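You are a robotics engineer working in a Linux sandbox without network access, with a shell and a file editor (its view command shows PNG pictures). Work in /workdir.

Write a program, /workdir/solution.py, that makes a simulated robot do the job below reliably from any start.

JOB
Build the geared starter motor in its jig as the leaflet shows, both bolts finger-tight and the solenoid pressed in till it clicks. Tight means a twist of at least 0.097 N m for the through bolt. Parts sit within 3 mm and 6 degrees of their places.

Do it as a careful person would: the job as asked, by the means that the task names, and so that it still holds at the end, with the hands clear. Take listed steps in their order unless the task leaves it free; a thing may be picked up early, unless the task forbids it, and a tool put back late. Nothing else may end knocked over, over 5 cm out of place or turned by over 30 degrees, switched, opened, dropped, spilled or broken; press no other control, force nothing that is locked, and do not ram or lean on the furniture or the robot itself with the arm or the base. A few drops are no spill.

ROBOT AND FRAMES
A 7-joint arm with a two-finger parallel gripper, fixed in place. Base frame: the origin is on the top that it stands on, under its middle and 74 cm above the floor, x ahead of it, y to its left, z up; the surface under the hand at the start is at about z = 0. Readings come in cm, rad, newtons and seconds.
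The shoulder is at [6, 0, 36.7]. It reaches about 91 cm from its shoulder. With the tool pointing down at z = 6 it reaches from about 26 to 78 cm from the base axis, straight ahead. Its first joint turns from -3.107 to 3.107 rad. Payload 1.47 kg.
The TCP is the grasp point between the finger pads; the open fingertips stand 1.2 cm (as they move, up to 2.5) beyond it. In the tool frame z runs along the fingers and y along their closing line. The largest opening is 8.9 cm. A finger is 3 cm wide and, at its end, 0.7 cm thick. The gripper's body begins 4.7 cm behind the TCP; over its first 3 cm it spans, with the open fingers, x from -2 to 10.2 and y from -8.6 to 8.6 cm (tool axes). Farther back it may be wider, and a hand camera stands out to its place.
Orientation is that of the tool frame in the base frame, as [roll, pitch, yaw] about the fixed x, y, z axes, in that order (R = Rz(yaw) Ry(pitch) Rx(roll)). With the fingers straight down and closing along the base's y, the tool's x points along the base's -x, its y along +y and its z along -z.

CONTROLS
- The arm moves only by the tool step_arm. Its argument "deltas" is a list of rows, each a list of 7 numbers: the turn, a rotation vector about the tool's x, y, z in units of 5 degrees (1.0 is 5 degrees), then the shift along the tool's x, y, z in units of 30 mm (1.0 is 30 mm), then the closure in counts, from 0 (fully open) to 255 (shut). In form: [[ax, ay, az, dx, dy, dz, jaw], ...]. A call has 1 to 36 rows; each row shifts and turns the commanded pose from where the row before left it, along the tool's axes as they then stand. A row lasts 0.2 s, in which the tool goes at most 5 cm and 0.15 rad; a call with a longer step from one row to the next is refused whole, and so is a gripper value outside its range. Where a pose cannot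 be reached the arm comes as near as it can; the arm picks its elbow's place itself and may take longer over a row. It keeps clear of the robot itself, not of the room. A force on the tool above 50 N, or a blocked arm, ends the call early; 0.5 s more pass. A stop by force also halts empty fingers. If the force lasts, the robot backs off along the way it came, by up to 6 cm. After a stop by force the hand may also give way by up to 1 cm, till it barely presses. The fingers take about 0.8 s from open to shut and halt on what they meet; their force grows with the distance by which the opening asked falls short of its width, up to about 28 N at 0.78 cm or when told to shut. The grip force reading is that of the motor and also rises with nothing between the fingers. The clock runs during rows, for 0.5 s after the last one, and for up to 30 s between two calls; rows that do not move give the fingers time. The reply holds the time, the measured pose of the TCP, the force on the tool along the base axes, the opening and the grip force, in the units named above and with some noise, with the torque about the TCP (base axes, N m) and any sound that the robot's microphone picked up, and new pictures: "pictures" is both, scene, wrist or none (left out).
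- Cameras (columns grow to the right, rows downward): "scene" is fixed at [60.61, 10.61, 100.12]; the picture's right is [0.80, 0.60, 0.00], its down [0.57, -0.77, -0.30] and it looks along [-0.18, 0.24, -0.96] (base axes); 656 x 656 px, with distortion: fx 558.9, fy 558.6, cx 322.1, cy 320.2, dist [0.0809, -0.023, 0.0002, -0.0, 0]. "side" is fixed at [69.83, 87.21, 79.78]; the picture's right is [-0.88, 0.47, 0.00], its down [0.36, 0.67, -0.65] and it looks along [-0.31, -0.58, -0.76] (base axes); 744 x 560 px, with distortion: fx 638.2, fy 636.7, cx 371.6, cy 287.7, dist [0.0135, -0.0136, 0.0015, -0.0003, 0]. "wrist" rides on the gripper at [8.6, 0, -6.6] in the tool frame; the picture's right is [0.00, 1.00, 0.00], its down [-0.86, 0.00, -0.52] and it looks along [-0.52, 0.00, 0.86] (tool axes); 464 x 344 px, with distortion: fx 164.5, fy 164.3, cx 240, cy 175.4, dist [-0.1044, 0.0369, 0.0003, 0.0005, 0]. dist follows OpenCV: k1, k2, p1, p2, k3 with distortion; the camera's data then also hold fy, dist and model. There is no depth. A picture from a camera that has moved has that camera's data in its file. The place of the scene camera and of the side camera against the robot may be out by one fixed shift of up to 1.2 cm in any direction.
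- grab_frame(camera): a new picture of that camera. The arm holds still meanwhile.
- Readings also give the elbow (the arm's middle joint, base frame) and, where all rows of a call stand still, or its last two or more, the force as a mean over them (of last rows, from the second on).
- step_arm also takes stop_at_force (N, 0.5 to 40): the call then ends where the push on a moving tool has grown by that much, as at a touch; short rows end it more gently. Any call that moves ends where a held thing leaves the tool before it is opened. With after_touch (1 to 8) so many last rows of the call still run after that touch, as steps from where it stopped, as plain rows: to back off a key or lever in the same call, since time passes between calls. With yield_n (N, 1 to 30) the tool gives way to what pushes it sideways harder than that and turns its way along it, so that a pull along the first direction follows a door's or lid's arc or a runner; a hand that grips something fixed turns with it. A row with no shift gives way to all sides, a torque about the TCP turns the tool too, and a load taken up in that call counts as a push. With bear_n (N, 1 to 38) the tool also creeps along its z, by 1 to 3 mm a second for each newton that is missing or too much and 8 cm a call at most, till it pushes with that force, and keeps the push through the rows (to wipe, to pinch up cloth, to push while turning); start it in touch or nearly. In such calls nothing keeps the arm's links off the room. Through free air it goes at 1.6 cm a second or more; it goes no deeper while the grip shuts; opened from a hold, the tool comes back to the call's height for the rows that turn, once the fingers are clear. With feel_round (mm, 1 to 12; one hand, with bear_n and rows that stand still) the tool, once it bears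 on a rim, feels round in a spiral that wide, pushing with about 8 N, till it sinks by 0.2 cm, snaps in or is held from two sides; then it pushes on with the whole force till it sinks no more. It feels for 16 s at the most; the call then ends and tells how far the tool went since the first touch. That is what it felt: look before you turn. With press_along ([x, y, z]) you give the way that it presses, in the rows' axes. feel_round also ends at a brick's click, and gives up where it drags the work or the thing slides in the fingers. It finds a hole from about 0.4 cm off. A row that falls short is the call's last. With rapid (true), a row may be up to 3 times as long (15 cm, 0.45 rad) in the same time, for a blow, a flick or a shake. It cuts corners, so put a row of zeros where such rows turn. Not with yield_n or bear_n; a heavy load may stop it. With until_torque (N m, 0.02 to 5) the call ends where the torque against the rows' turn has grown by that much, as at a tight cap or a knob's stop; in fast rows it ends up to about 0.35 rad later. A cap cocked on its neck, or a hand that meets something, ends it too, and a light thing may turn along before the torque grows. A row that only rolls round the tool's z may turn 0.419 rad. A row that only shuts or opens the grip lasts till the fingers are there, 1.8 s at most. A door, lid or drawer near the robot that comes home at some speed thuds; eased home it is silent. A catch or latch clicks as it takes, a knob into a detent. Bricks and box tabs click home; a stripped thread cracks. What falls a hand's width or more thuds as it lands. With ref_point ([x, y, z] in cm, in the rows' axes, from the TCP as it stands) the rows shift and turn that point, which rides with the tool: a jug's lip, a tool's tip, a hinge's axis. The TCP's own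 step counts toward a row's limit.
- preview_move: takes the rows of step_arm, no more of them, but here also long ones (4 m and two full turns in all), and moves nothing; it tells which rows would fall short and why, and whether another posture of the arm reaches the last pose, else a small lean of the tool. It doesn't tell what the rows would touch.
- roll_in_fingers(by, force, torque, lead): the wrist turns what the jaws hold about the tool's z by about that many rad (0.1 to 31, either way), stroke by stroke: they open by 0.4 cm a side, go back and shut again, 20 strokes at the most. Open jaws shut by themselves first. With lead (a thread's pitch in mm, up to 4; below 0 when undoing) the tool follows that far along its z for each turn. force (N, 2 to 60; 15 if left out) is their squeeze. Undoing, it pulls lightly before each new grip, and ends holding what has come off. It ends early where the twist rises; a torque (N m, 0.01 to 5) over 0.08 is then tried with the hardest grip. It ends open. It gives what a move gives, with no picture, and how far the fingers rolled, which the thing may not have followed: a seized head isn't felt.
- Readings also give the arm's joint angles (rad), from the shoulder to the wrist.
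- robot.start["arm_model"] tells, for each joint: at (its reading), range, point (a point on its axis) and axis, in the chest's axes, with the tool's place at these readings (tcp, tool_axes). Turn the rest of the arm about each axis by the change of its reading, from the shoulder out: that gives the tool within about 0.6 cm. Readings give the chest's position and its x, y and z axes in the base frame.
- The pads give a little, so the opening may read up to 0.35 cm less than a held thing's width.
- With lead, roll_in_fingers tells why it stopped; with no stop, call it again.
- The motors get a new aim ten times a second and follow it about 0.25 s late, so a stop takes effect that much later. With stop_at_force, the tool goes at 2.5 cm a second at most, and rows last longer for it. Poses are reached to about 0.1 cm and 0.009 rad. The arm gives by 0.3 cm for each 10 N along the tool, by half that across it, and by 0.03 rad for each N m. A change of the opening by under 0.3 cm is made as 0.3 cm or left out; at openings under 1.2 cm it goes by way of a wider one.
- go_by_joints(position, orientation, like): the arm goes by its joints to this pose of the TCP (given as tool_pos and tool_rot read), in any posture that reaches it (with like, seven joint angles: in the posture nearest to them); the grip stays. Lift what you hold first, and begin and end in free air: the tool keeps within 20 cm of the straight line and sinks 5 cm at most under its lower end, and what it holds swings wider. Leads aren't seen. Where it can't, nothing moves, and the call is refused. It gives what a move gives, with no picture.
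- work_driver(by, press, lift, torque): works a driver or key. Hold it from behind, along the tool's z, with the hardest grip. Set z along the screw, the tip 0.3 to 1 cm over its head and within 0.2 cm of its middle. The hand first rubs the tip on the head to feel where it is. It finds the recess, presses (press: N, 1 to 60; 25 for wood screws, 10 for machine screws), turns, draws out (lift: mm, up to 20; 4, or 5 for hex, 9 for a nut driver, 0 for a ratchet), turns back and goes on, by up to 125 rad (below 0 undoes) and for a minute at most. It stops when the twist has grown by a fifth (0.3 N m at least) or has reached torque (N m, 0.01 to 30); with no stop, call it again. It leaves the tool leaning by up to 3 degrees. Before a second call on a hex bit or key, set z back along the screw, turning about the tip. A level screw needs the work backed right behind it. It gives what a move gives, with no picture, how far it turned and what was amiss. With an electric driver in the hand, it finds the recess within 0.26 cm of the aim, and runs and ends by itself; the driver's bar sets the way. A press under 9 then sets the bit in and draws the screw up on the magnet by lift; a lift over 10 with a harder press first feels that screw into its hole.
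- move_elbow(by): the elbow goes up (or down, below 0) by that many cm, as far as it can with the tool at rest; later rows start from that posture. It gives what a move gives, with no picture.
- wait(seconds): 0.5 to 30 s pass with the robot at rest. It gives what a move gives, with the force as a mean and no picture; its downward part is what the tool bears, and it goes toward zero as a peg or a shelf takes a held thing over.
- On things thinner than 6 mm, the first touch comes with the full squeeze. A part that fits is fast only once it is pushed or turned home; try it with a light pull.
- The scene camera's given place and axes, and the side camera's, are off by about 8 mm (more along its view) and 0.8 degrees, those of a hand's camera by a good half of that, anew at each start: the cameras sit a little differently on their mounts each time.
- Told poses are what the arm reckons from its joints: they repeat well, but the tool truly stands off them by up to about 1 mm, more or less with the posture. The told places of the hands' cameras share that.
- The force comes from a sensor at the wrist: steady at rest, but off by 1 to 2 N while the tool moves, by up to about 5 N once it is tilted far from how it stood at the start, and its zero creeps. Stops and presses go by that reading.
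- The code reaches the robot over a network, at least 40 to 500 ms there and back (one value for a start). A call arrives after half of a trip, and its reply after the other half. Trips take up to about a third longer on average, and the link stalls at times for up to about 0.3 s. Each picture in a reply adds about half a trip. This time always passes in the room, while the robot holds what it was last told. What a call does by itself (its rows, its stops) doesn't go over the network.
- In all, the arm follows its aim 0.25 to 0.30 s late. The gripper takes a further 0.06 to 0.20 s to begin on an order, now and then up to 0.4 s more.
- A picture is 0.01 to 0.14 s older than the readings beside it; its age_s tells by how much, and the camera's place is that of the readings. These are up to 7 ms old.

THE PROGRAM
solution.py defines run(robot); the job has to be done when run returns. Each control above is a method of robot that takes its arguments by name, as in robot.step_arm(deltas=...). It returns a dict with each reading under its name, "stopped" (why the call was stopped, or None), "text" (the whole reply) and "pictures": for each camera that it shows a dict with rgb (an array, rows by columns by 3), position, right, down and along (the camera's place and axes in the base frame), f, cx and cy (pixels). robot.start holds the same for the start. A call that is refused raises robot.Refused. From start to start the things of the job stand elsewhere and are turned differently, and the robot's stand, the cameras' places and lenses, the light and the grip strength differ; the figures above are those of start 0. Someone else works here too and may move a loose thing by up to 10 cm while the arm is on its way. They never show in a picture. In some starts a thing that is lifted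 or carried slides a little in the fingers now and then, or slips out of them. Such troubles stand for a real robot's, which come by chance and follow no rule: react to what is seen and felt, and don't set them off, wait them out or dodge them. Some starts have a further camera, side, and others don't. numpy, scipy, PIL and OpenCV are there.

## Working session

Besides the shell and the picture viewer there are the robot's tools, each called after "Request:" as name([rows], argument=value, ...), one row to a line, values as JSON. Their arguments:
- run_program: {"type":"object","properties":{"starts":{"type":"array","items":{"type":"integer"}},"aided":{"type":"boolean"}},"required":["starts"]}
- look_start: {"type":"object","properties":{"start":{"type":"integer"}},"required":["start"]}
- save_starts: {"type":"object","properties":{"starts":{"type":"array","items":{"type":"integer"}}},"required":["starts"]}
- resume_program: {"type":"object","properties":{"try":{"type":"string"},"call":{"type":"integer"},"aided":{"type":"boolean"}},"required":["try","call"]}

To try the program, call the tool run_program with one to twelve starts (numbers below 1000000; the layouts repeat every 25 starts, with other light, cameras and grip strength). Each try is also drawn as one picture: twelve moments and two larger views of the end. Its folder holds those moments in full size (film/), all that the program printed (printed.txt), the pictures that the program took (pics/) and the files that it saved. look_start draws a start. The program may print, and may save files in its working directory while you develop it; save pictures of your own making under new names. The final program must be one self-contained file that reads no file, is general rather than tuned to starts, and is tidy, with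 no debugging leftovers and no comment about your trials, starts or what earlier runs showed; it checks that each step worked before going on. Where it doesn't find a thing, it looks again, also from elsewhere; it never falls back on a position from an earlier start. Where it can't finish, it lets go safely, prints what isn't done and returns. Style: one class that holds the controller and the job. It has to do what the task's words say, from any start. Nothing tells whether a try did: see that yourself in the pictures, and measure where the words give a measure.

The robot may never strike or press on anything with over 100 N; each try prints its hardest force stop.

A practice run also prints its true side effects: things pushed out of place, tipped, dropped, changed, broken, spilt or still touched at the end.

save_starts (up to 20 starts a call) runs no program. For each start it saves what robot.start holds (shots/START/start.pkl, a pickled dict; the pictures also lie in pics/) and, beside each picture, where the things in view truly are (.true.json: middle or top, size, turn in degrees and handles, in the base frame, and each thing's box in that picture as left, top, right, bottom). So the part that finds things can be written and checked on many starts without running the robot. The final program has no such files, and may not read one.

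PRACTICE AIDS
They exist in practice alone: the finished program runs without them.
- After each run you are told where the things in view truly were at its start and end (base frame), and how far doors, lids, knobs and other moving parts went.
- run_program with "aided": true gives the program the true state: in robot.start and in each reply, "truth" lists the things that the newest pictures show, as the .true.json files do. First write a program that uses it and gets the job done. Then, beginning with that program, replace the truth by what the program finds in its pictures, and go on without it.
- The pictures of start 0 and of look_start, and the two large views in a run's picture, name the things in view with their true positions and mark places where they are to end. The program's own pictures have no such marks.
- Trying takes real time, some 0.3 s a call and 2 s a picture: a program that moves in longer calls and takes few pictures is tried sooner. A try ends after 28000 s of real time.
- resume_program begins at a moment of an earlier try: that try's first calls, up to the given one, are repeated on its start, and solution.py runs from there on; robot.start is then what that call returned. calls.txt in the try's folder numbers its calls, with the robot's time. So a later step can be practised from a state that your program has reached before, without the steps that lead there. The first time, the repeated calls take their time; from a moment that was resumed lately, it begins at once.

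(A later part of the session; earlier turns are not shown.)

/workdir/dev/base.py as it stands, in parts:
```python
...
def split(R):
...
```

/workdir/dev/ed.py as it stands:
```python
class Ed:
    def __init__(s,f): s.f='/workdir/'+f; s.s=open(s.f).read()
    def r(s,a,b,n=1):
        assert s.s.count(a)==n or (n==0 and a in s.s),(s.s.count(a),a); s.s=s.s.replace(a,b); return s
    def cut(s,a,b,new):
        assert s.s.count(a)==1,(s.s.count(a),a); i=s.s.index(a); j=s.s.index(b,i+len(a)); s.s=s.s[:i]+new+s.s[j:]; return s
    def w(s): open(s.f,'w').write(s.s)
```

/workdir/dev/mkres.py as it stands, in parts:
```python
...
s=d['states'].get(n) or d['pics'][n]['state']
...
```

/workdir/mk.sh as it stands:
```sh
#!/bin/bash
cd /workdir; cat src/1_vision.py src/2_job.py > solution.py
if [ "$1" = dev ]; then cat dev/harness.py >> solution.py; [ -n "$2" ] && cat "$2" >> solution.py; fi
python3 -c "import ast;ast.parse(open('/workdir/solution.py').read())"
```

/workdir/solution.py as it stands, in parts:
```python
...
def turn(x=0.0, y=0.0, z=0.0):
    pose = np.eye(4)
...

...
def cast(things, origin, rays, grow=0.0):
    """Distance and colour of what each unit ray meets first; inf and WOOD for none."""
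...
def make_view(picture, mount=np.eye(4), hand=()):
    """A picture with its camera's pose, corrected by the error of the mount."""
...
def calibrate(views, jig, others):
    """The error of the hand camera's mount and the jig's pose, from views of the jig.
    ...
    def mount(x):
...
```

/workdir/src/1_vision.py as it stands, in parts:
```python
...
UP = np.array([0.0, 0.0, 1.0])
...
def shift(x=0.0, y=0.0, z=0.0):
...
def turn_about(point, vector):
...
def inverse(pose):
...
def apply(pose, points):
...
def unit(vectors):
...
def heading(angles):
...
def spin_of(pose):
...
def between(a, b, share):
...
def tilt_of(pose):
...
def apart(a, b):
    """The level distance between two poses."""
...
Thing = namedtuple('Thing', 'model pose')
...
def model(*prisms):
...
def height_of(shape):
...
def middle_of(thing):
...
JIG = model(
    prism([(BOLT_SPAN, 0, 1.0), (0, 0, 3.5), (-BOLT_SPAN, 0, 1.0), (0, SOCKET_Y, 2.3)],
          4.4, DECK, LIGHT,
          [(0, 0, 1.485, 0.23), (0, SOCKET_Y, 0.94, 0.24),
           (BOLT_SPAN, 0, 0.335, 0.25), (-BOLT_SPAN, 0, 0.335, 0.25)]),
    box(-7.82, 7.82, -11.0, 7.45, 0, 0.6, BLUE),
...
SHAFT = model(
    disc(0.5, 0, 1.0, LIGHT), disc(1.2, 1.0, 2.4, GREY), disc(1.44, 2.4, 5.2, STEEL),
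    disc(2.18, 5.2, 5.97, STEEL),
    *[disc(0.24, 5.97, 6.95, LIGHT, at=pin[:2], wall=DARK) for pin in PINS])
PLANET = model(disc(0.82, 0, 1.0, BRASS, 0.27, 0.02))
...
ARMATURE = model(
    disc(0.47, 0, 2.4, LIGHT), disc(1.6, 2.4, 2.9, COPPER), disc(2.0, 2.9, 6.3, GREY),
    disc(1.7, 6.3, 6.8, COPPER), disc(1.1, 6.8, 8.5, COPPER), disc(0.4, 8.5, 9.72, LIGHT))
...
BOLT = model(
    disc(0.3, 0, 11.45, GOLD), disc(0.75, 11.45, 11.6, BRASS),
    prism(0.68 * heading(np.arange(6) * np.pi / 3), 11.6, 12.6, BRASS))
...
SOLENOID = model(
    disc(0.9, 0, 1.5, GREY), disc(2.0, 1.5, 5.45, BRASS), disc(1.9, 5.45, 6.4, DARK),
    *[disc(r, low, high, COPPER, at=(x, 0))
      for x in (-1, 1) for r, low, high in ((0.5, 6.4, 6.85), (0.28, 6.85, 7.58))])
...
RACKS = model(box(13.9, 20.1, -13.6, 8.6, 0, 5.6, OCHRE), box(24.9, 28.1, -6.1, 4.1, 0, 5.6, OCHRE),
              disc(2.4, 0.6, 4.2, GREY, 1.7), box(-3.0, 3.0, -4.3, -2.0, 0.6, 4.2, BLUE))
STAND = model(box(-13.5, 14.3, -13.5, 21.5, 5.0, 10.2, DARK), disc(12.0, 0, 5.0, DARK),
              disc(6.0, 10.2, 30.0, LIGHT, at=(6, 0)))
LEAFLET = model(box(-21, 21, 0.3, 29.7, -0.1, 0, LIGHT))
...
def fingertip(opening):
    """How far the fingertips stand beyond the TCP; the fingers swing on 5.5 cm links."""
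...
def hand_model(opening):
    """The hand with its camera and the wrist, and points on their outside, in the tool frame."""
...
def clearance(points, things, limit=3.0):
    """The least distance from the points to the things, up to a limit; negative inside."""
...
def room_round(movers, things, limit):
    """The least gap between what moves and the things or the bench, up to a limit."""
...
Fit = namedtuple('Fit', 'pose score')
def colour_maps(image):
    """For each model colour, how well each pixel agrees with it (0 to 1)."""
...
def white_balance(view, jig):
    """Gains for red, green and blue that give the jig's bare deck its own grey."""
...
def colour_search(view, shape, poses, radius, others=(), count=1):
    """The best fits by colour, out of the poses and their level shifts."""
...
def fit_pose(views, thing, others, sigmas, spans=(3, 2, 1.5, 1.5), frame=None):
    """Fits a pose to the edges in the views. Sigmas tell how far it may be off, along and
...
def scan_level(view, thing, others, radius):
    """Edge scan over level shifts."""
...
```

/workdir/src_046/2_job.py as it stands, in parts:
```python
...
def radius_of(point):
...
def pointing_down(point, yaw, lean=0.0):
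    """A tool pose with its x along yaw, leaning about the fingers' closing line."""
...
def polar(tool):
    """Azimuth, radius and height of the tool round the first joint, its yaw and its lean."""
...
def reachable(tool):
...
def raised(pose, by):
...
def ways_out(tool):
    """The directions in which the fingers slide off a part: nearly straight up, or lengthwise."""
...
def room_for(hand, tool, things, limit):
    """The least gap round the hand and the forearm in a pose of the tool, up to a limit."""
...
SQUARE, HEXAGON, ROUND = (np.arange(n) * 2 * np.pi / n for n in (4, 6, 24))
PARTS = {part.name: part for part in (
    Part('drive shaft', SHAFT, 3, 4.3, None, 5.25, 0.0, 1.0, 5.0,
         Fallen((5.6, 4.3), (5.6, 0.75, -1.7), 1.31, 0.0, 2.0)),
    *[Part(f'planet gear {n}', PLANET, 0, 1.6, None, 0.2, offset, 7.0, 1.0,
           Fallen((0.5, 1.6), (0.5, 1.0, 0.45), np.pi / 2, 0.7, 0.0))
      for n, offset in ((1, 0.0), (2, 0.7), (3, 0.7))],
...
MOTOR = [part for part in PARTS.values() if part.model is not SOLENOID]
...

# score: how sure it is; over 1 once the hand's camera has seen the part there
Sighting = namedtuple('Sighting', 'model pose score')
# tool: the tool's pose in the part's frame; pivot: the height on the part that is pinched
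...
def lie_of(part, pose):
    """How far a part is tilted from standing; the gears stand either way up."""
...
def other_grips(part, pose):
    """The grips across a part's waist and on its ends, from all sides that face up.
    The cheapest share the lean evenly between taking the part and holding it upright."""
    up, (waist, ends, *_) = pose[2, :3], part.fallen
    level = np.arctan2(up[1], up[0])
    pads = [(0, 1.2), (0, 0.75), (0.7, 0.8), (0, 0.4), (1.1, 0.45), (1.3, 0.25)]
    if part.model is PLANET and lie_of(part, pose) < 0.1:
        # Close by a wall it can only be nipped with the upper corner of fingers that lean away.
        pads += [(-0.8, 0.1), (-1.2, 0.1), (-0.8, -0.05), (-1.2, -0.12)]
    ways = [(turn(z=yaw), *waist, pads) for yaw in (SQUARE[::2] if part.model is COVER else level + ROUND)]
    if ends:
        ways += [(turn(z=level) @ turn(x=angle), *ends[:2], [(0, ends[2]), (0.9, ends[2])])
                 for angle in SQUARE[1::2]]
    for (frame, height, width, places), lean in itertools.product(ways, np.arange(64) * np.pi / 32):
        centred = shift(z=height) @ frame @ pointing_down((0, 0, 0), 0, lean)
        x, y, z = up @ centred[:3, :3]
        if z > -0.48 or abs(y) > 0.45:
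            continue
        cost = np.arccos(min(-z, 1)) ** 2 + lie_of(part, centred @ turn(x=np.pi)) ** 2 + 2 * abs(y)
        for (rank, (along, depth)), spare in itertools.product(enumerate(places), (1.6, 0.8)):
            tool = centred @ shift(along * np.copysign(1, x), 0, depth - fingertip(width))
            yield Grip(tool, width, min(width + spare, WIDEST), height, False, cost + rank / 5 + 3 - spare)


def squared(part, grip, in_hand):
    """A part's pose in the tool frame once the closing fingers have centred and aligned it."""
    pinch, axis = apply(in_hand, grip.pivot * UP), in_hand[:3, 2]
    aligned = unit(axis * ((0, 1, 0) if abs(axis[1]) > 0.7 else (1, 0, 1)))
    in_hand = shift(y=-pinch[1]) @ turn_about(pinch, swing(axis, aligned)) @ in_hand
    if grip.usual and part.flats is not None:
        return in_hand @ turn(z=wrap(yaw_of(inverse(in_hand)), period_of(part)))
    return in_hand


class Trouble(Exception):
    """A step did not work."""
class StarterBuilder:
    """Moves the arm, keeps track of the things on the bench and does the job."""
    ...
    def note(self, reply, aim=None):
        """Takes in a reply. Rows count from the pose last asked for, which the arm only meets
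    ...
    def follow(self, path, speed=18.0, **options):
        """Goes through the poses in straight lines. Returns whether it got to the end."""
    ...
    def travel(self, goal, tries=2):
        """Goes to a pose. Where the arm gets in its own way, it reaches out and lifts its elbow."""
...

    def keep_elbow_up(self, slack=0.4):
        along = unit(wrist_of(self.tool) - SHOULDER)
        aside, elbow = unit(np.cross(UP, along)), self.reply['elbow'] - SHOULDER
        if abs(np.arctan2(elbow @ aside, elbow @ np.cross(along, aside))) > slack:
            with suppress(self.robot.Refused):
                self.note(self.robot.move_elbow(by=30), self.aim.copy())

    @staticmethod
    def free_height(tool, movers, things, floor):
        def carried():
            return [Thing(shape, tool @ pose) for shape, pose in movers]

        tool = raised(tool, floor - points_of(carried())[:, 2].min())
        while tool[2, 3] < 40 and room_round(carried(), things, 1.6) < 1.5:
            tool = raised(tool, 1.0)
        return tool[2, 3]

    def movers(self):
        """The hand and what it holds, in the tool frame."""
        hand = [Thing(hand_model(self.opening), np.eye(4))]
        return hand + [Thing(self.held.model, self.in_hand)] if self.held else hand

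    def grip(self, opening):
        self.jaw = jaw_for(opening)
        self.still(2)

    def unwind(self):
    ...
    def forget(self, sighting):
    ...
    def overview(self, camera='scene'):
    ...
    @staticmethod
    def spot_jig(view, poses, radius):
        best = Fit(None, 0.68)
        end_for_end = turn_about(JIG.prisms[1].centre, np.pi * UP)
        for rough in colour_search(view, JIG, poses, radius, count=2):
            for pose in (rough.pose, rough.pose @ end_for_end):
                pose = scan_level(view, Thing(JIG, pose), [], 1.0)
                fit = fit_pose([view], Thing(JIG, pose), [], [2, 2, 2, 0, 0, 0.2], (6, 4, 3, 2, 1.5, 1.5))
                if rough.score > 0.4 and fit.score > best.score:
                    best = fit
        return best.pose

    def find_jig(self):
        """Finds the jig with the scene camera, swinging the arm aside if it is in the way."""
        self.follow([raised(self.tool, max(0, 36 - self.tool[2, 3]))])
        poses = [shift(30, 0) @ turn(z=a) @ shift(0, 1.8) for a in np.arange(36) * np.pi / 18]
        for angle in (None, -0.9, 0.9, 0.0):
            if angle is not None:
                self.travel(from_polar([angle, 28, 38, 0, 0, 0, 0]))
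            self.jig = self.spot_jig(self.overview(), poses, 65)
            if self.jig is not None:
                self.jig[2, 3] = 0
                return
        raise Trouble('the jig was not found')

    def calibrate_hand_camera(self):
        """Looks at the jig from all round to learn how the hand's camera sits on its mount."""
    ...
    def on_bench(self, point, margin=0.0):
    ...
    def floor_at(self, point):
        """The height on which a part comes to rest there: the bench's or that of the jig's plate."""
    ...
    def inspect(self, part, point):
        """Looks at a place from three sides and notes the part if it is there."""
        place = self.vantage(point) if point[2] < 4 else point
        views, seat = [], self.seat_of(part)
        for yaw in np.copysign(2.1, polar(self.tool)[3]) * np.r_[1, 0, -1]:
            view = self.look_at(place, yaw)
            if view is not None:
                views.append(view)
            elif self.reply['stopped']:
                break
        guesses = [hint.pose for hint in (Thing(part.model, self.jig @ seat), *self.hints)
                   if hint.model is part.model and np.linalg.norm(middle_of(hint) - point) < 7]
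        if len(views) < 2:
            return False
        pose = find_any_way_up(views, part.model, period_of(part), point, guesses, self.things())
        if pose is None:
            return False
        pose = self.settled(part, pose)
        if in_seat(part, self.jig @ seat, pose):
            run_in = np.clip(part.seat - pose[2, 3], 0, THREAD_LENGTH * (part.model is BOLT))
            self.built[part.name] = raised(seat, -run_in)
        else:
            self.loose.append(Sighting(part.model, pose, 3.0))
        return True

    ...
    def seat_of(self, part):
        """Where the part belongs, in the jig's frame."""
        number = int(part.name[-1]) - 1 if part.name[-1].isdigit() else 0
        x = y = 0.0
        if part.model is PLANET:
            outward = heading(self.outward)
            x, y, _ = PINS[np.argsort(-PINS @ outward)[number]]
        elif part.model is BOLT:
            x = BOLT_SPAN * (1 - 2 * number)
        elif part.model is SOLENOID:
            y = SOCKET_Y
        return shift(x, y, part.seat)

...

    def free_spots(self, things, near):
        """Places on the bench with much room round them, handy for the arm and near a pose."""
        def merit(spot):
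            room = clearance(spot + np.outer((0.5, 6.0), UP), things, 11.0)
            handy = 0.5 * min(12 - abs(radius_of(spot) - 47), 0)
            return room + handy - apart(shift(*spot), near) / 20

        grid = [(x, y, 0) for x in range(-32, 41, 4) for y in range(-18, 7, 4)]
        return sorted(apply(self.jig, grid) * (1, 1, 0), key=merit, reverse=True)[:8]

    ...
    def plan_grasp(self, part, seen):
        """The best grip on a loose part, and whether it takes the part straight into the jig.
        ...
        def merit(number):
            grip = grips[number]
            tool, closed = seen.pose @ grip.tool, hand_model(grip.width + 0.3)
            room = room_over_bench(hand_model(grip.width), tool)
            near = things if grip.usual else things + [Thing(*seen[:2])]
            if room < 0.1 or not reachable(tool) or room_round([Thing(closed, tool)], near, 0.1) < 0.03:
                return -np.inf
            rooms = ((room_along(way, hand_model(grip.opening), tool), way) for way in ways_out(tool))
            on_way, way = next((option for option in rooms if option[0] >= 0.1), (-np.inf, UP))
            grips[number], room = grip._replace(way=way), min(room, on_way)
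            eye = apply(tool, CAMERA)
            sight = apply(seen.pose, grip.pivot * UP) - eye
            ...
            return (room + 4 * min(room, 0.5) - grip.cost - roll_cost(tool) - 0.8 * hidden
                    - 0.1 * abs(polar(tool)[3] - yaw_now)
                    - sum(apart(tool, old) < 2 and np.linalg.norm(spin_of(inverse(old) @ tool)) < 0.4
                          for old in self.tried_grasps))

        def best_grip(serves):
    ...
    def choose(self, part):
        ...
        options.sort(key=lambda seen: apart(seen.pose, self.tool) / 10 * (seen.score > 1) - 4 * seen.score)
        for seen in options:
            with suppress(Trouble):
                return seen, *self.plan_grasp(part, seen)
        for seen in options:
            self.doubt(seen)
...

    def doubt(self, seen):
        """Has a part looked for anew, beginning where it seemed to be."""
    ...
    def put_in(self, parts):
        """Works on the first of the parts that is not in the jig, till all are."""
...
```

```bash
cd /workdir && python - <<'E'
import sys; sys.path.insert(0,'dev')
from ed import Ed
Ed('src/2_job.py').r("        self.first_pictures = {}\n","        self.first_pictures = {}\n        self.gains = dict.fromkeys(robot.start['pictures'], 1.0)\n"
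).r("make_view(picture, self.mount, [fingers])","make_view(picture, self.gains['wrist'], self.mount, [fingers])"
).r("['pictures'][camera])\n","['pictures'][camera], self.gains[camera])\n"
).r("if rough.score > 0.4 and fit.score > best.score:","if rough.score > 0.1 and fit.score > best.score:"
).r('''        self.follow([raised(self.tool, max(0, 36 - self.tool[2, 3]))])
''','''        high = raised(self.tool, max(0, 36 - self.tool[2, 3]))
        self.follow([high, high @ turn(z=-self.reply['joint angles'][6] / 2)])
''').r('''        self.first_pictures = {camera: self.overview(camera).image
                               for camera in self.robot.start['pictures'] if camera != 'wrist'}
''','''        for camera in sorted(set(self.gains) - {'wrist'}):
            self.gains[camera] = 1.0
            view = self.overview(camera)
            self.first_pictures[camera], seen = view.image, self.spot_jig(view, [self.jig], 5)
            if seen is not None:
                self.gains[camera] = white_balance(view, seen)
''').r('''        self.mount, jig, error = calibrate(views, self.jig, [])
        if error > 0.6:
            raise Trouble('the views of the jig do not agree')
''','''        mount, jig, error = calibrate(views, self.jig, [])
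        if error > 0.6:
            raise Trouble('the views of the jig do not agree')
        self.mount = mount
        self.gains['wrist'] = np.median([white_balance(*pair) for pair in views], axis=0)
''').r('''to learn how the hand's camera sits on its mount."""''','''to learn the hand camera's mount and colour cast."""'''
).r('''        self.travel(pose)
        with suppress(self.robot.Refused):
            self.note(self.robot.go_by''','''        with suppress(Trouble):
            self.travel(pose)
        with suppress(self.robot.Refused):
            self.note(self.robot.go_by''').w()
E
./mk.sh; cat > dev/t_wb.py <<'E'
import sys,json,glob,os,pickle,numpy as np
sys.path.insert(0,'/workdir')
from solution import *
from PIL import Image
np.set_printoptions(precision=2,suppress=True,linewidth=200)
def load(p,g=1):
    d=json.load(open(p[:-4]+'.json')); d['rgb']=np.clip(np.array(Image.open(p).convert('RGB'))*g,0,255); return d
res=dict(pickle.load(open('dev/cast.pkl','rb')))
for R in ['runs/046_start90','runs/025_start47','runs/029_start52','runs/039_start79','runs/046_start93']:
    jig=res[R]['jig']
    for extra in (1,np.array([1.06,1,.94]) if R[-2:] in('90','52','79') else np.array([.94,1,1.06])):
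        out=[]
        for p in sorted(glob.glob(f'{R}/pics/*_scene.png'))[2:3]+sorted(glob.glob(f'{R}/pics/*_side.png'))[1:2]+sorted(glob.glob(f'{R}/pics/*_wrist.png'))[1:8]:
            v=make_view(load(p,extra)); s=StarterBuilder.spot_jig(v,[jig],5)
            out.append(p.split('_')[-1][:2]+('-' if s is None else str(white_balance(v,s)[::2])))
        print(R[5:],*out)
E
OMP_NUM_THREADS=1 python dev/t_wb.py | cut -c1-170
```

```text
046_start90 sc[0.96 1.06] si[0.99 1.03] wr[0.89 1.1 ] wr[0.88 1.12] wr[0.88 1.1 ] wr[0.89 1.09] wr[0.9  1.09] wr[0.88 1.1 ] wr[0.89 1.08]
046_start90 sc[0.91 1.13] si[0.93 1.1 ] wr- wr- wr- wr- wr- wr- wr-
025_start47 sc[1.03 0.97] si[1.02 0.98] wr[1.09 0.92] wr[1.1  0.93] wr[1.1  0.93] wr[1.09 0.92] wr[1.09 0.92] wr[1.09 0.93] wr[1.09 0.92]
025_start47 sc[1.1  0.92] si[1.09 0.92] wr[1.16 0.87] wr[1.17 0.88] wr[1.17 0.88] wr[1.16 0.87] wr[1.16 0.86] wr[1.16 0.88] wr[1.16 0.87]
029_start52 sc[0.95 1.05] si[0.96 1.05] wr[0.92 1.08] wr[0.92 1.07] wr[0.92 1.09] wr[0.92 1.07] wr[0.92 1.1 ] wr[0.92 1.09] wr[0.92 1.08]
029_start52 sc[0.9  1.12] si[0.91 1.12] wr- wr- wr- wr- wr- wr- wr-
039_start79 sc[0.92 1.07] si[1.05 0.96] wr[1.   1.01] wr[1.01 1.05] wr[1.   1.03] wr[0.99 1.01] wr[1.   1.03] wr[1.   1.03] wr[0.99 1.01]
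039_start79 sc[0.87 1.14] si[1.   1.02] wr[0.94 1.08] wr[0.95 1.11] wr[0.95 1.09] wr[0.94 1.08] wr[0.94 1.09] wr[0.94 1.1 ] wr[0.93 1.08]
046_start93 sc[1.04 0.91] si[1.05 0.91] wr[1.02 0.93] wr[1.03 0.92] wr[1.03 0.92] wr[1.02 0.93] wr[1.02 0.93] wr[1.03 0.93] wr[1.02 0.94]
046_start93 sc[1.11 0.86] si[1.12 0.86] wr[1.08 0.87] wr[1.09 0.87] wr[1.09 0.87] wr[1.08 0.88] wr[1.09 0.88] wr[1.1  0.88] wr[1.09 0.89]
```

```bash
cd /workdir && python - <<'E'
import sys; sys.path.insert(0,'dev')
from ed import Ed
Ed('src/2_job.py').cut('''    def spot_jig(view, poses, radius):''','''    def find_jig(self):''','''    def spot_jig(view, poses, radius):
        """The jig's pose in a view whose colour cast may not be known yet; None if it is not there."""
        best = Fit(None, 0.68)
        end_for_end = turn_about(JIG.prisms[1].centre, np.pi * UP)
        for red in (1.0, 0.86, 1.16):
            tinted = view._replace(maps=colour_maps(view.image * (red, 1, 1 / red)))
            for rough in colour_search(tinted, JIG, poses, radius, count=2):
                for pose in (rough.pose, rough.pose @ end_for_end):
                    near = Thing(JIG, scan_level(view, Thing(JIG, pose), [], 1.0))
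                    fit = fit_pose([view], near, [], [2, 2, 2, 0, 0, 0.2], (6, 4, 3, 2, 1.5, 1.5))
                    if rough.score > 0.4 and fit.score > best.score:
                        best = fit
            if best.pose is not None:
                break
        return best.pose

''').r('''            self.gains[camera] = 1.0
''','').w()
E
./mk.sh; OMP_NUM_THREADS=1 python dev/t_wb.py | cut -c1-170 | sed -n '2p;6p'
grep -h "INSPECT.* at " runs/0{23,25,29,31,39}*/printed.txt | sed 's/.*at \[/[/; s/ err.*//; s/  */ /g' | uniq | tr '\n' ';' | cut -c1-2500; python - <<'E'
import pickle,numpy as np,collections
r=pickle.load(open('/workdir/dev/cast.pkl','rb'))
print(collections.Counter((round(x['jig'][0,3]/5)*5,round(x['jig'][1,3]/5)*5,round(np.degrees(np.arctan2(x['jig'][1,0],x['jig'][0,0]))/45)%8*45) for R,x in r if isinstance(x,dict)))
E
```

```text
046_start90 sc[0.91 1.13] si[0.93 1.1 ] wr[0.84 1.17] wr[0.83 1.19] wr[0.83 1.17] wr[0.84 1.16] wr[0.85 1.16] wr[0.83 1.17] wr[0.84 1.15]
029_start52 sc[0.9  1.12] si[0.91 1.12] wr[0.87 1.14] wr[0.87 1.14] wr[0.86 1.16] wr[0.87 1.14] wr[0.87 1.17] wr[0.87 1.15] wr[0.86 1.14]
[ 32.7 -18.2 0.5] tilt 0;[-9.6 10.5 3.1] tilt 90;[-9.7 10.7 3.1] tilt 90;[ 0.3 -18. 3. ] tilt 90;[ 0.1 -17.8 4.1] tilt 0;[-18.5 -10.2 0.6] tilt 0;[-25.8 -1.5 0.5] tilt 0;[-28. 10.6 4. ] tilt 0;[ 8.9 -18.8 1.2] tilt 0;[-10.9 8.5 0.5] tilt 0;[-26.5 -0.4 4.9] tilt 157;[-16.2 -18.1 3. ] tilt 90;[-16.1 -17.7 3. ] tilt 90;[-16.2 -18.2 4.1] tilt 0;[12.9 4.3 0.5] tilt 0;[-12.7 -9.2 3.5] tilt 0;[-12.7 -9.1 3.5] tilt 0;[-12.8 -9.1 3.5] tilt 0;[ -7.8 -12.3 0.4] tilt 0;[ 4.5 -0.8 11.3] tilt 5;[-39.9 -20.3 0.5] tilt 0;[13.4 13.6 3.5] tilt 179;[ 32.3 -18.1 1.8] tilt 76;[-21.5 -18.5 0.7] tilt 0;[ 4.4 0.2 11.9] tilt 8;[-13.3 3.3 4.1] tilt 0;[-16.1 6.3 0.5] tilt 88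;[-20.3 15.3 0.5] tilt 88;[ 33.8 -12.5 0.5] tilt 87;[-21. 17.6 0.5] tilt 88;[ 33. -12.4 0.5] tilt 88;[-14.3 -8.3 0.6] tilt 87;[ 20.1 -22.9 1.8] tilt 75;[-29.6 20.1 0.7] tilt 0;[-28.3 -17.4 0.7] tilt 0;[ 3.9 -0.8 12. ] tilt 16;[-28.5 19.2 4. ] tilt 0;[-17.3 -1.1 4.1] tilt 0;[ 13.7 -17.1 0.5] tilt 0;[-24.9 8.4 3.1] tilt 90;[ 31.8 -18. 4.1] tilt 0;[-25.6 -1.2 1.6] tilt 180;[-25.9 -2.2 1.6] tilt 180;[-20.1 1.8 1.6] tilt 180;[-18.8 -0.2 1.6] tilt 0;[-19.7 5.1 4. ] tilt 0;[-27.6 0.7 3. ] tilt 90;[ 0.5 -17.3 3. ] tilt 90;[ 0.7 -17.7 4. ] tilt 0;[ 9.4 -4.6 3.5] tilt 0;[26.5 2.2 6.3] tilt 0;[-12.5 -14.7 1.2] tilt 0;[-0.2 10.6 3.5] tilt 0;[-11.3 1.3 4.1] tilt 0;[ 9.5 -12.9 0.5] tilt 0;[ 4.5 0.7 11.2] tilt 4;[ 4.4 0.4 11.8] tilt 6;[-28. 10.6 4.1] tilt 0;[-24.2 -4.8 0.5] tilt 0;[-0.2 10.6 3.5] tilt 0;[-11.3 1.3 4.1] tilt 0;[ 0.4 -15.2 0.7] tilt 0;[-35.8 8. 1.6] tilt 0;[ 10.2 -15. 1.5] tilt 76;[ 4.4 0.4 11.4] tilt 8;[-33.4 -13.6 0.7] tilt 0;[ 8.5 -2.4 2.2] tilt 90;[-31.8 -15.7 1.5] tilt 74;[-15. -18.1 0.5] tilt 0;[ -7.6 -13. 1.6] tilt 10;[-15. -12.6 0.7] tilt 0;[-11. -8.1 0.7] tilt 0;[-13.1 2.9 3.1] tilt 90;[-18. -26. 3.1] tilt 89;[ 32. -18.2 4.1] tilt 0;[-8.5 -3.9 2. ] tilt 90;[-32.5 6.2 0.5] tilt 0;[-27.3 10.4 4.1] tilt 0;[ -2.8 -14.1 0.7] tilt 0;[ 5.8 -6.6 4. ] tilt 125;[ 5.6 -6.6 3.9] tilt 124;[ 32.6 -18.1 0.5] tilt 87;[-11. 4.8 0.5] tilt 0;[26.4 -4.1 6.2] tilt 2;
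Counter({(25, 35, 90): 12, (45, 25, 180): 12, (25, -30, 90): 9, (45, -15, 135): 8, (45, -5, 135): 8, (40, 30, 180): 7, (40, 5, 45): 7, (50, -5, 135): 5, (45, -10, 135): 5, (20, -35, 90): 4, (45, 0, 135): 3, (50, 25, 180): 3, (45, 5, 45): 2, (45, 10, 45): 2, (30, 25, 90): 2, (25, -35, 90): 2, (30, 30, 90): 2, (40, 10, 45): 1, (45, -20, 135): 1, (40, -15, 135): 1})
```

```bash
cd /workdir && cat > dev/mc.py <<'E'
import sys,glob,os,pickle,time,numpy as np
sys.path.insert(0,'/workdir')
src=open('/workdir/src/1_vision.py').read()+open('/workdir/src/2_job.py').read()
exec(compile(src,'sol','exec'))
np.set_printoptions(precision=1,suppress=True,linewidth=200)
def M(n): return next(p.model for p in PARTS.values() if p.name.startswith(n))
def builder(d):
    b=StarterBuilder.__new__(StarterBuilder); d=dict(d)
    b.held=None; d.pop('held'); b.loose=[Sighting(M(x[0]),*x[1:]) for x in d.pop('loose')]
    d.pop('hold',0); d.pop('hints',0); b.hints=[]; b.hold=None
    b.fixed=[Thing(m,p) for m,p in zip((STAND,RACKS,LEAFLET),d.pop('fixed'))]; b.__dict__.update(d); b.tried_grasps=[]
    return b
def case(c):
    b=builder(c['state']); part=PARTS[c['part']]
    del b.loose[c['index']]; seen=Sighting(part.model,c['pose'],3.0); b.loose.append(seen)
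    return b,part,seen
def samples(n):
    rng=np.random.default_rng(1); S=[]
    for f in sorted(glob.glob('/workdir/runs/0[23]9_*/dbg.pkl')):
        seenp=set()
        for k,d in pickle.load(open(f,'rb'))['states'].items():
            todo=[p for p in PARTS.values() if p.name not in d['built']]
            if d['held'] or not todo or todo[0].name in seenp: continue
            idx=[i for i,x in enumerate(d['loose']) if M(x[0]) is todo[0].model]
            if idx: S.append((d,todo[0].name,idx[0],f)); seenp.add(todo[0].name)
    out=[]
    while len(out)<n:
        d,name,i,f=S[rng.integers(len(S))]; b=builder(d); part=PARTS[name]; start=b.loose.pop(i).pose[:3,3]
        things=b.things(); u=rng.uniform(); p=start*u+(1-u)*b.jig[:3,3]+rng.normal(0,6,3); p[2]=0
        tilt=rng.choice([part.fallen.tilt,0.0],p=[.7,.3] if part.model not in (BOLT,) else [1,0]) if not any(part.model is m for m in (BOLT,SHAFT,ARMATURE,SOLENOID)) else part.fallen.tilt
        yaw=rng.uniform(0,6.28); pose=turn(z=yaw)@turn(y=tilt)@turn(z=rng.uniform(0,6.28))@shift(z=-height_of(part.model)/2)
        pose=shift(*p)@pose; pose=raised(pose,b.floor_at(p)-apply(pose,part.model.points)[:,2].min())
        def free(q): return room_round([Thing(part.model,raised(q,.03))],things,.5)>0.02
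        if not free(pose): continue
        if 1<tilt<2:
            dd=heading(np.array(yaw+np.pi/2))*0.2
            for _ in range(int(rng.exponential(10)/0.2)):
                if not free(shift(*dd)@pose): break
                pose=shift(*dd)@pose
            m=middle_of(Thing(part.model,pose)); q=raised(pose,b.floor_at(m)-apply(pose,part.model.points)[:,2].min())
            if free(q): pose=q
        m=middle_of(Thing(part.model,pose)); loc=apply(inverse(b.jig),m)
        if not b.on_bench(m) or loc[1]<-26: continue
        out.append(dict(state=d,part=name,index=i,pose=pose,loc=loc,mid=m,tilt=tilt,file=f))
    return out
E
sed -i 's/if part.model not in (BOLT,) else \[1,0\]//' dev/mc.py
cat > dev/t_mc.py <<'E'
exec(open('/workdir/dev/mc.py').read())
from multiprocessing import Pool
def one(c):
    b,part,seen=case(c); t=time.time()
    try: g,ok=b.plan_grasp(part,seen); r='in' if ok else 'rest'
    except Trouble: r='NONE'
    return r,time.time()-t
C=samples(500)
with Pool(2) as p: R=p.map(one,C,5)
for c,r in zip(C,R): c['res'],c['time']=r
pickle.dump(C,open('/workdir/dev/mc.pkl','wb'))
print(Counter(c['res'] for c in C))
for i,c in enumerate(C):
    if c['res']=='NONE': print(i,c['part'],'tilt',round(c['tilt'],1),'jig',c['loc'][:2],'r',round(radius_of(c['mid'])),'t',round(c['time']))
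E
OMP_NUM_THREADS=1 python dev/t_mc.py > dev/mc.txt 2>&1; cut -c1-100 dev/mc.txt | head -90
```

```text
Still running in the background as job /tmp/bash_jobs.1000/47b3c1f7daeb (pid 14373).
```

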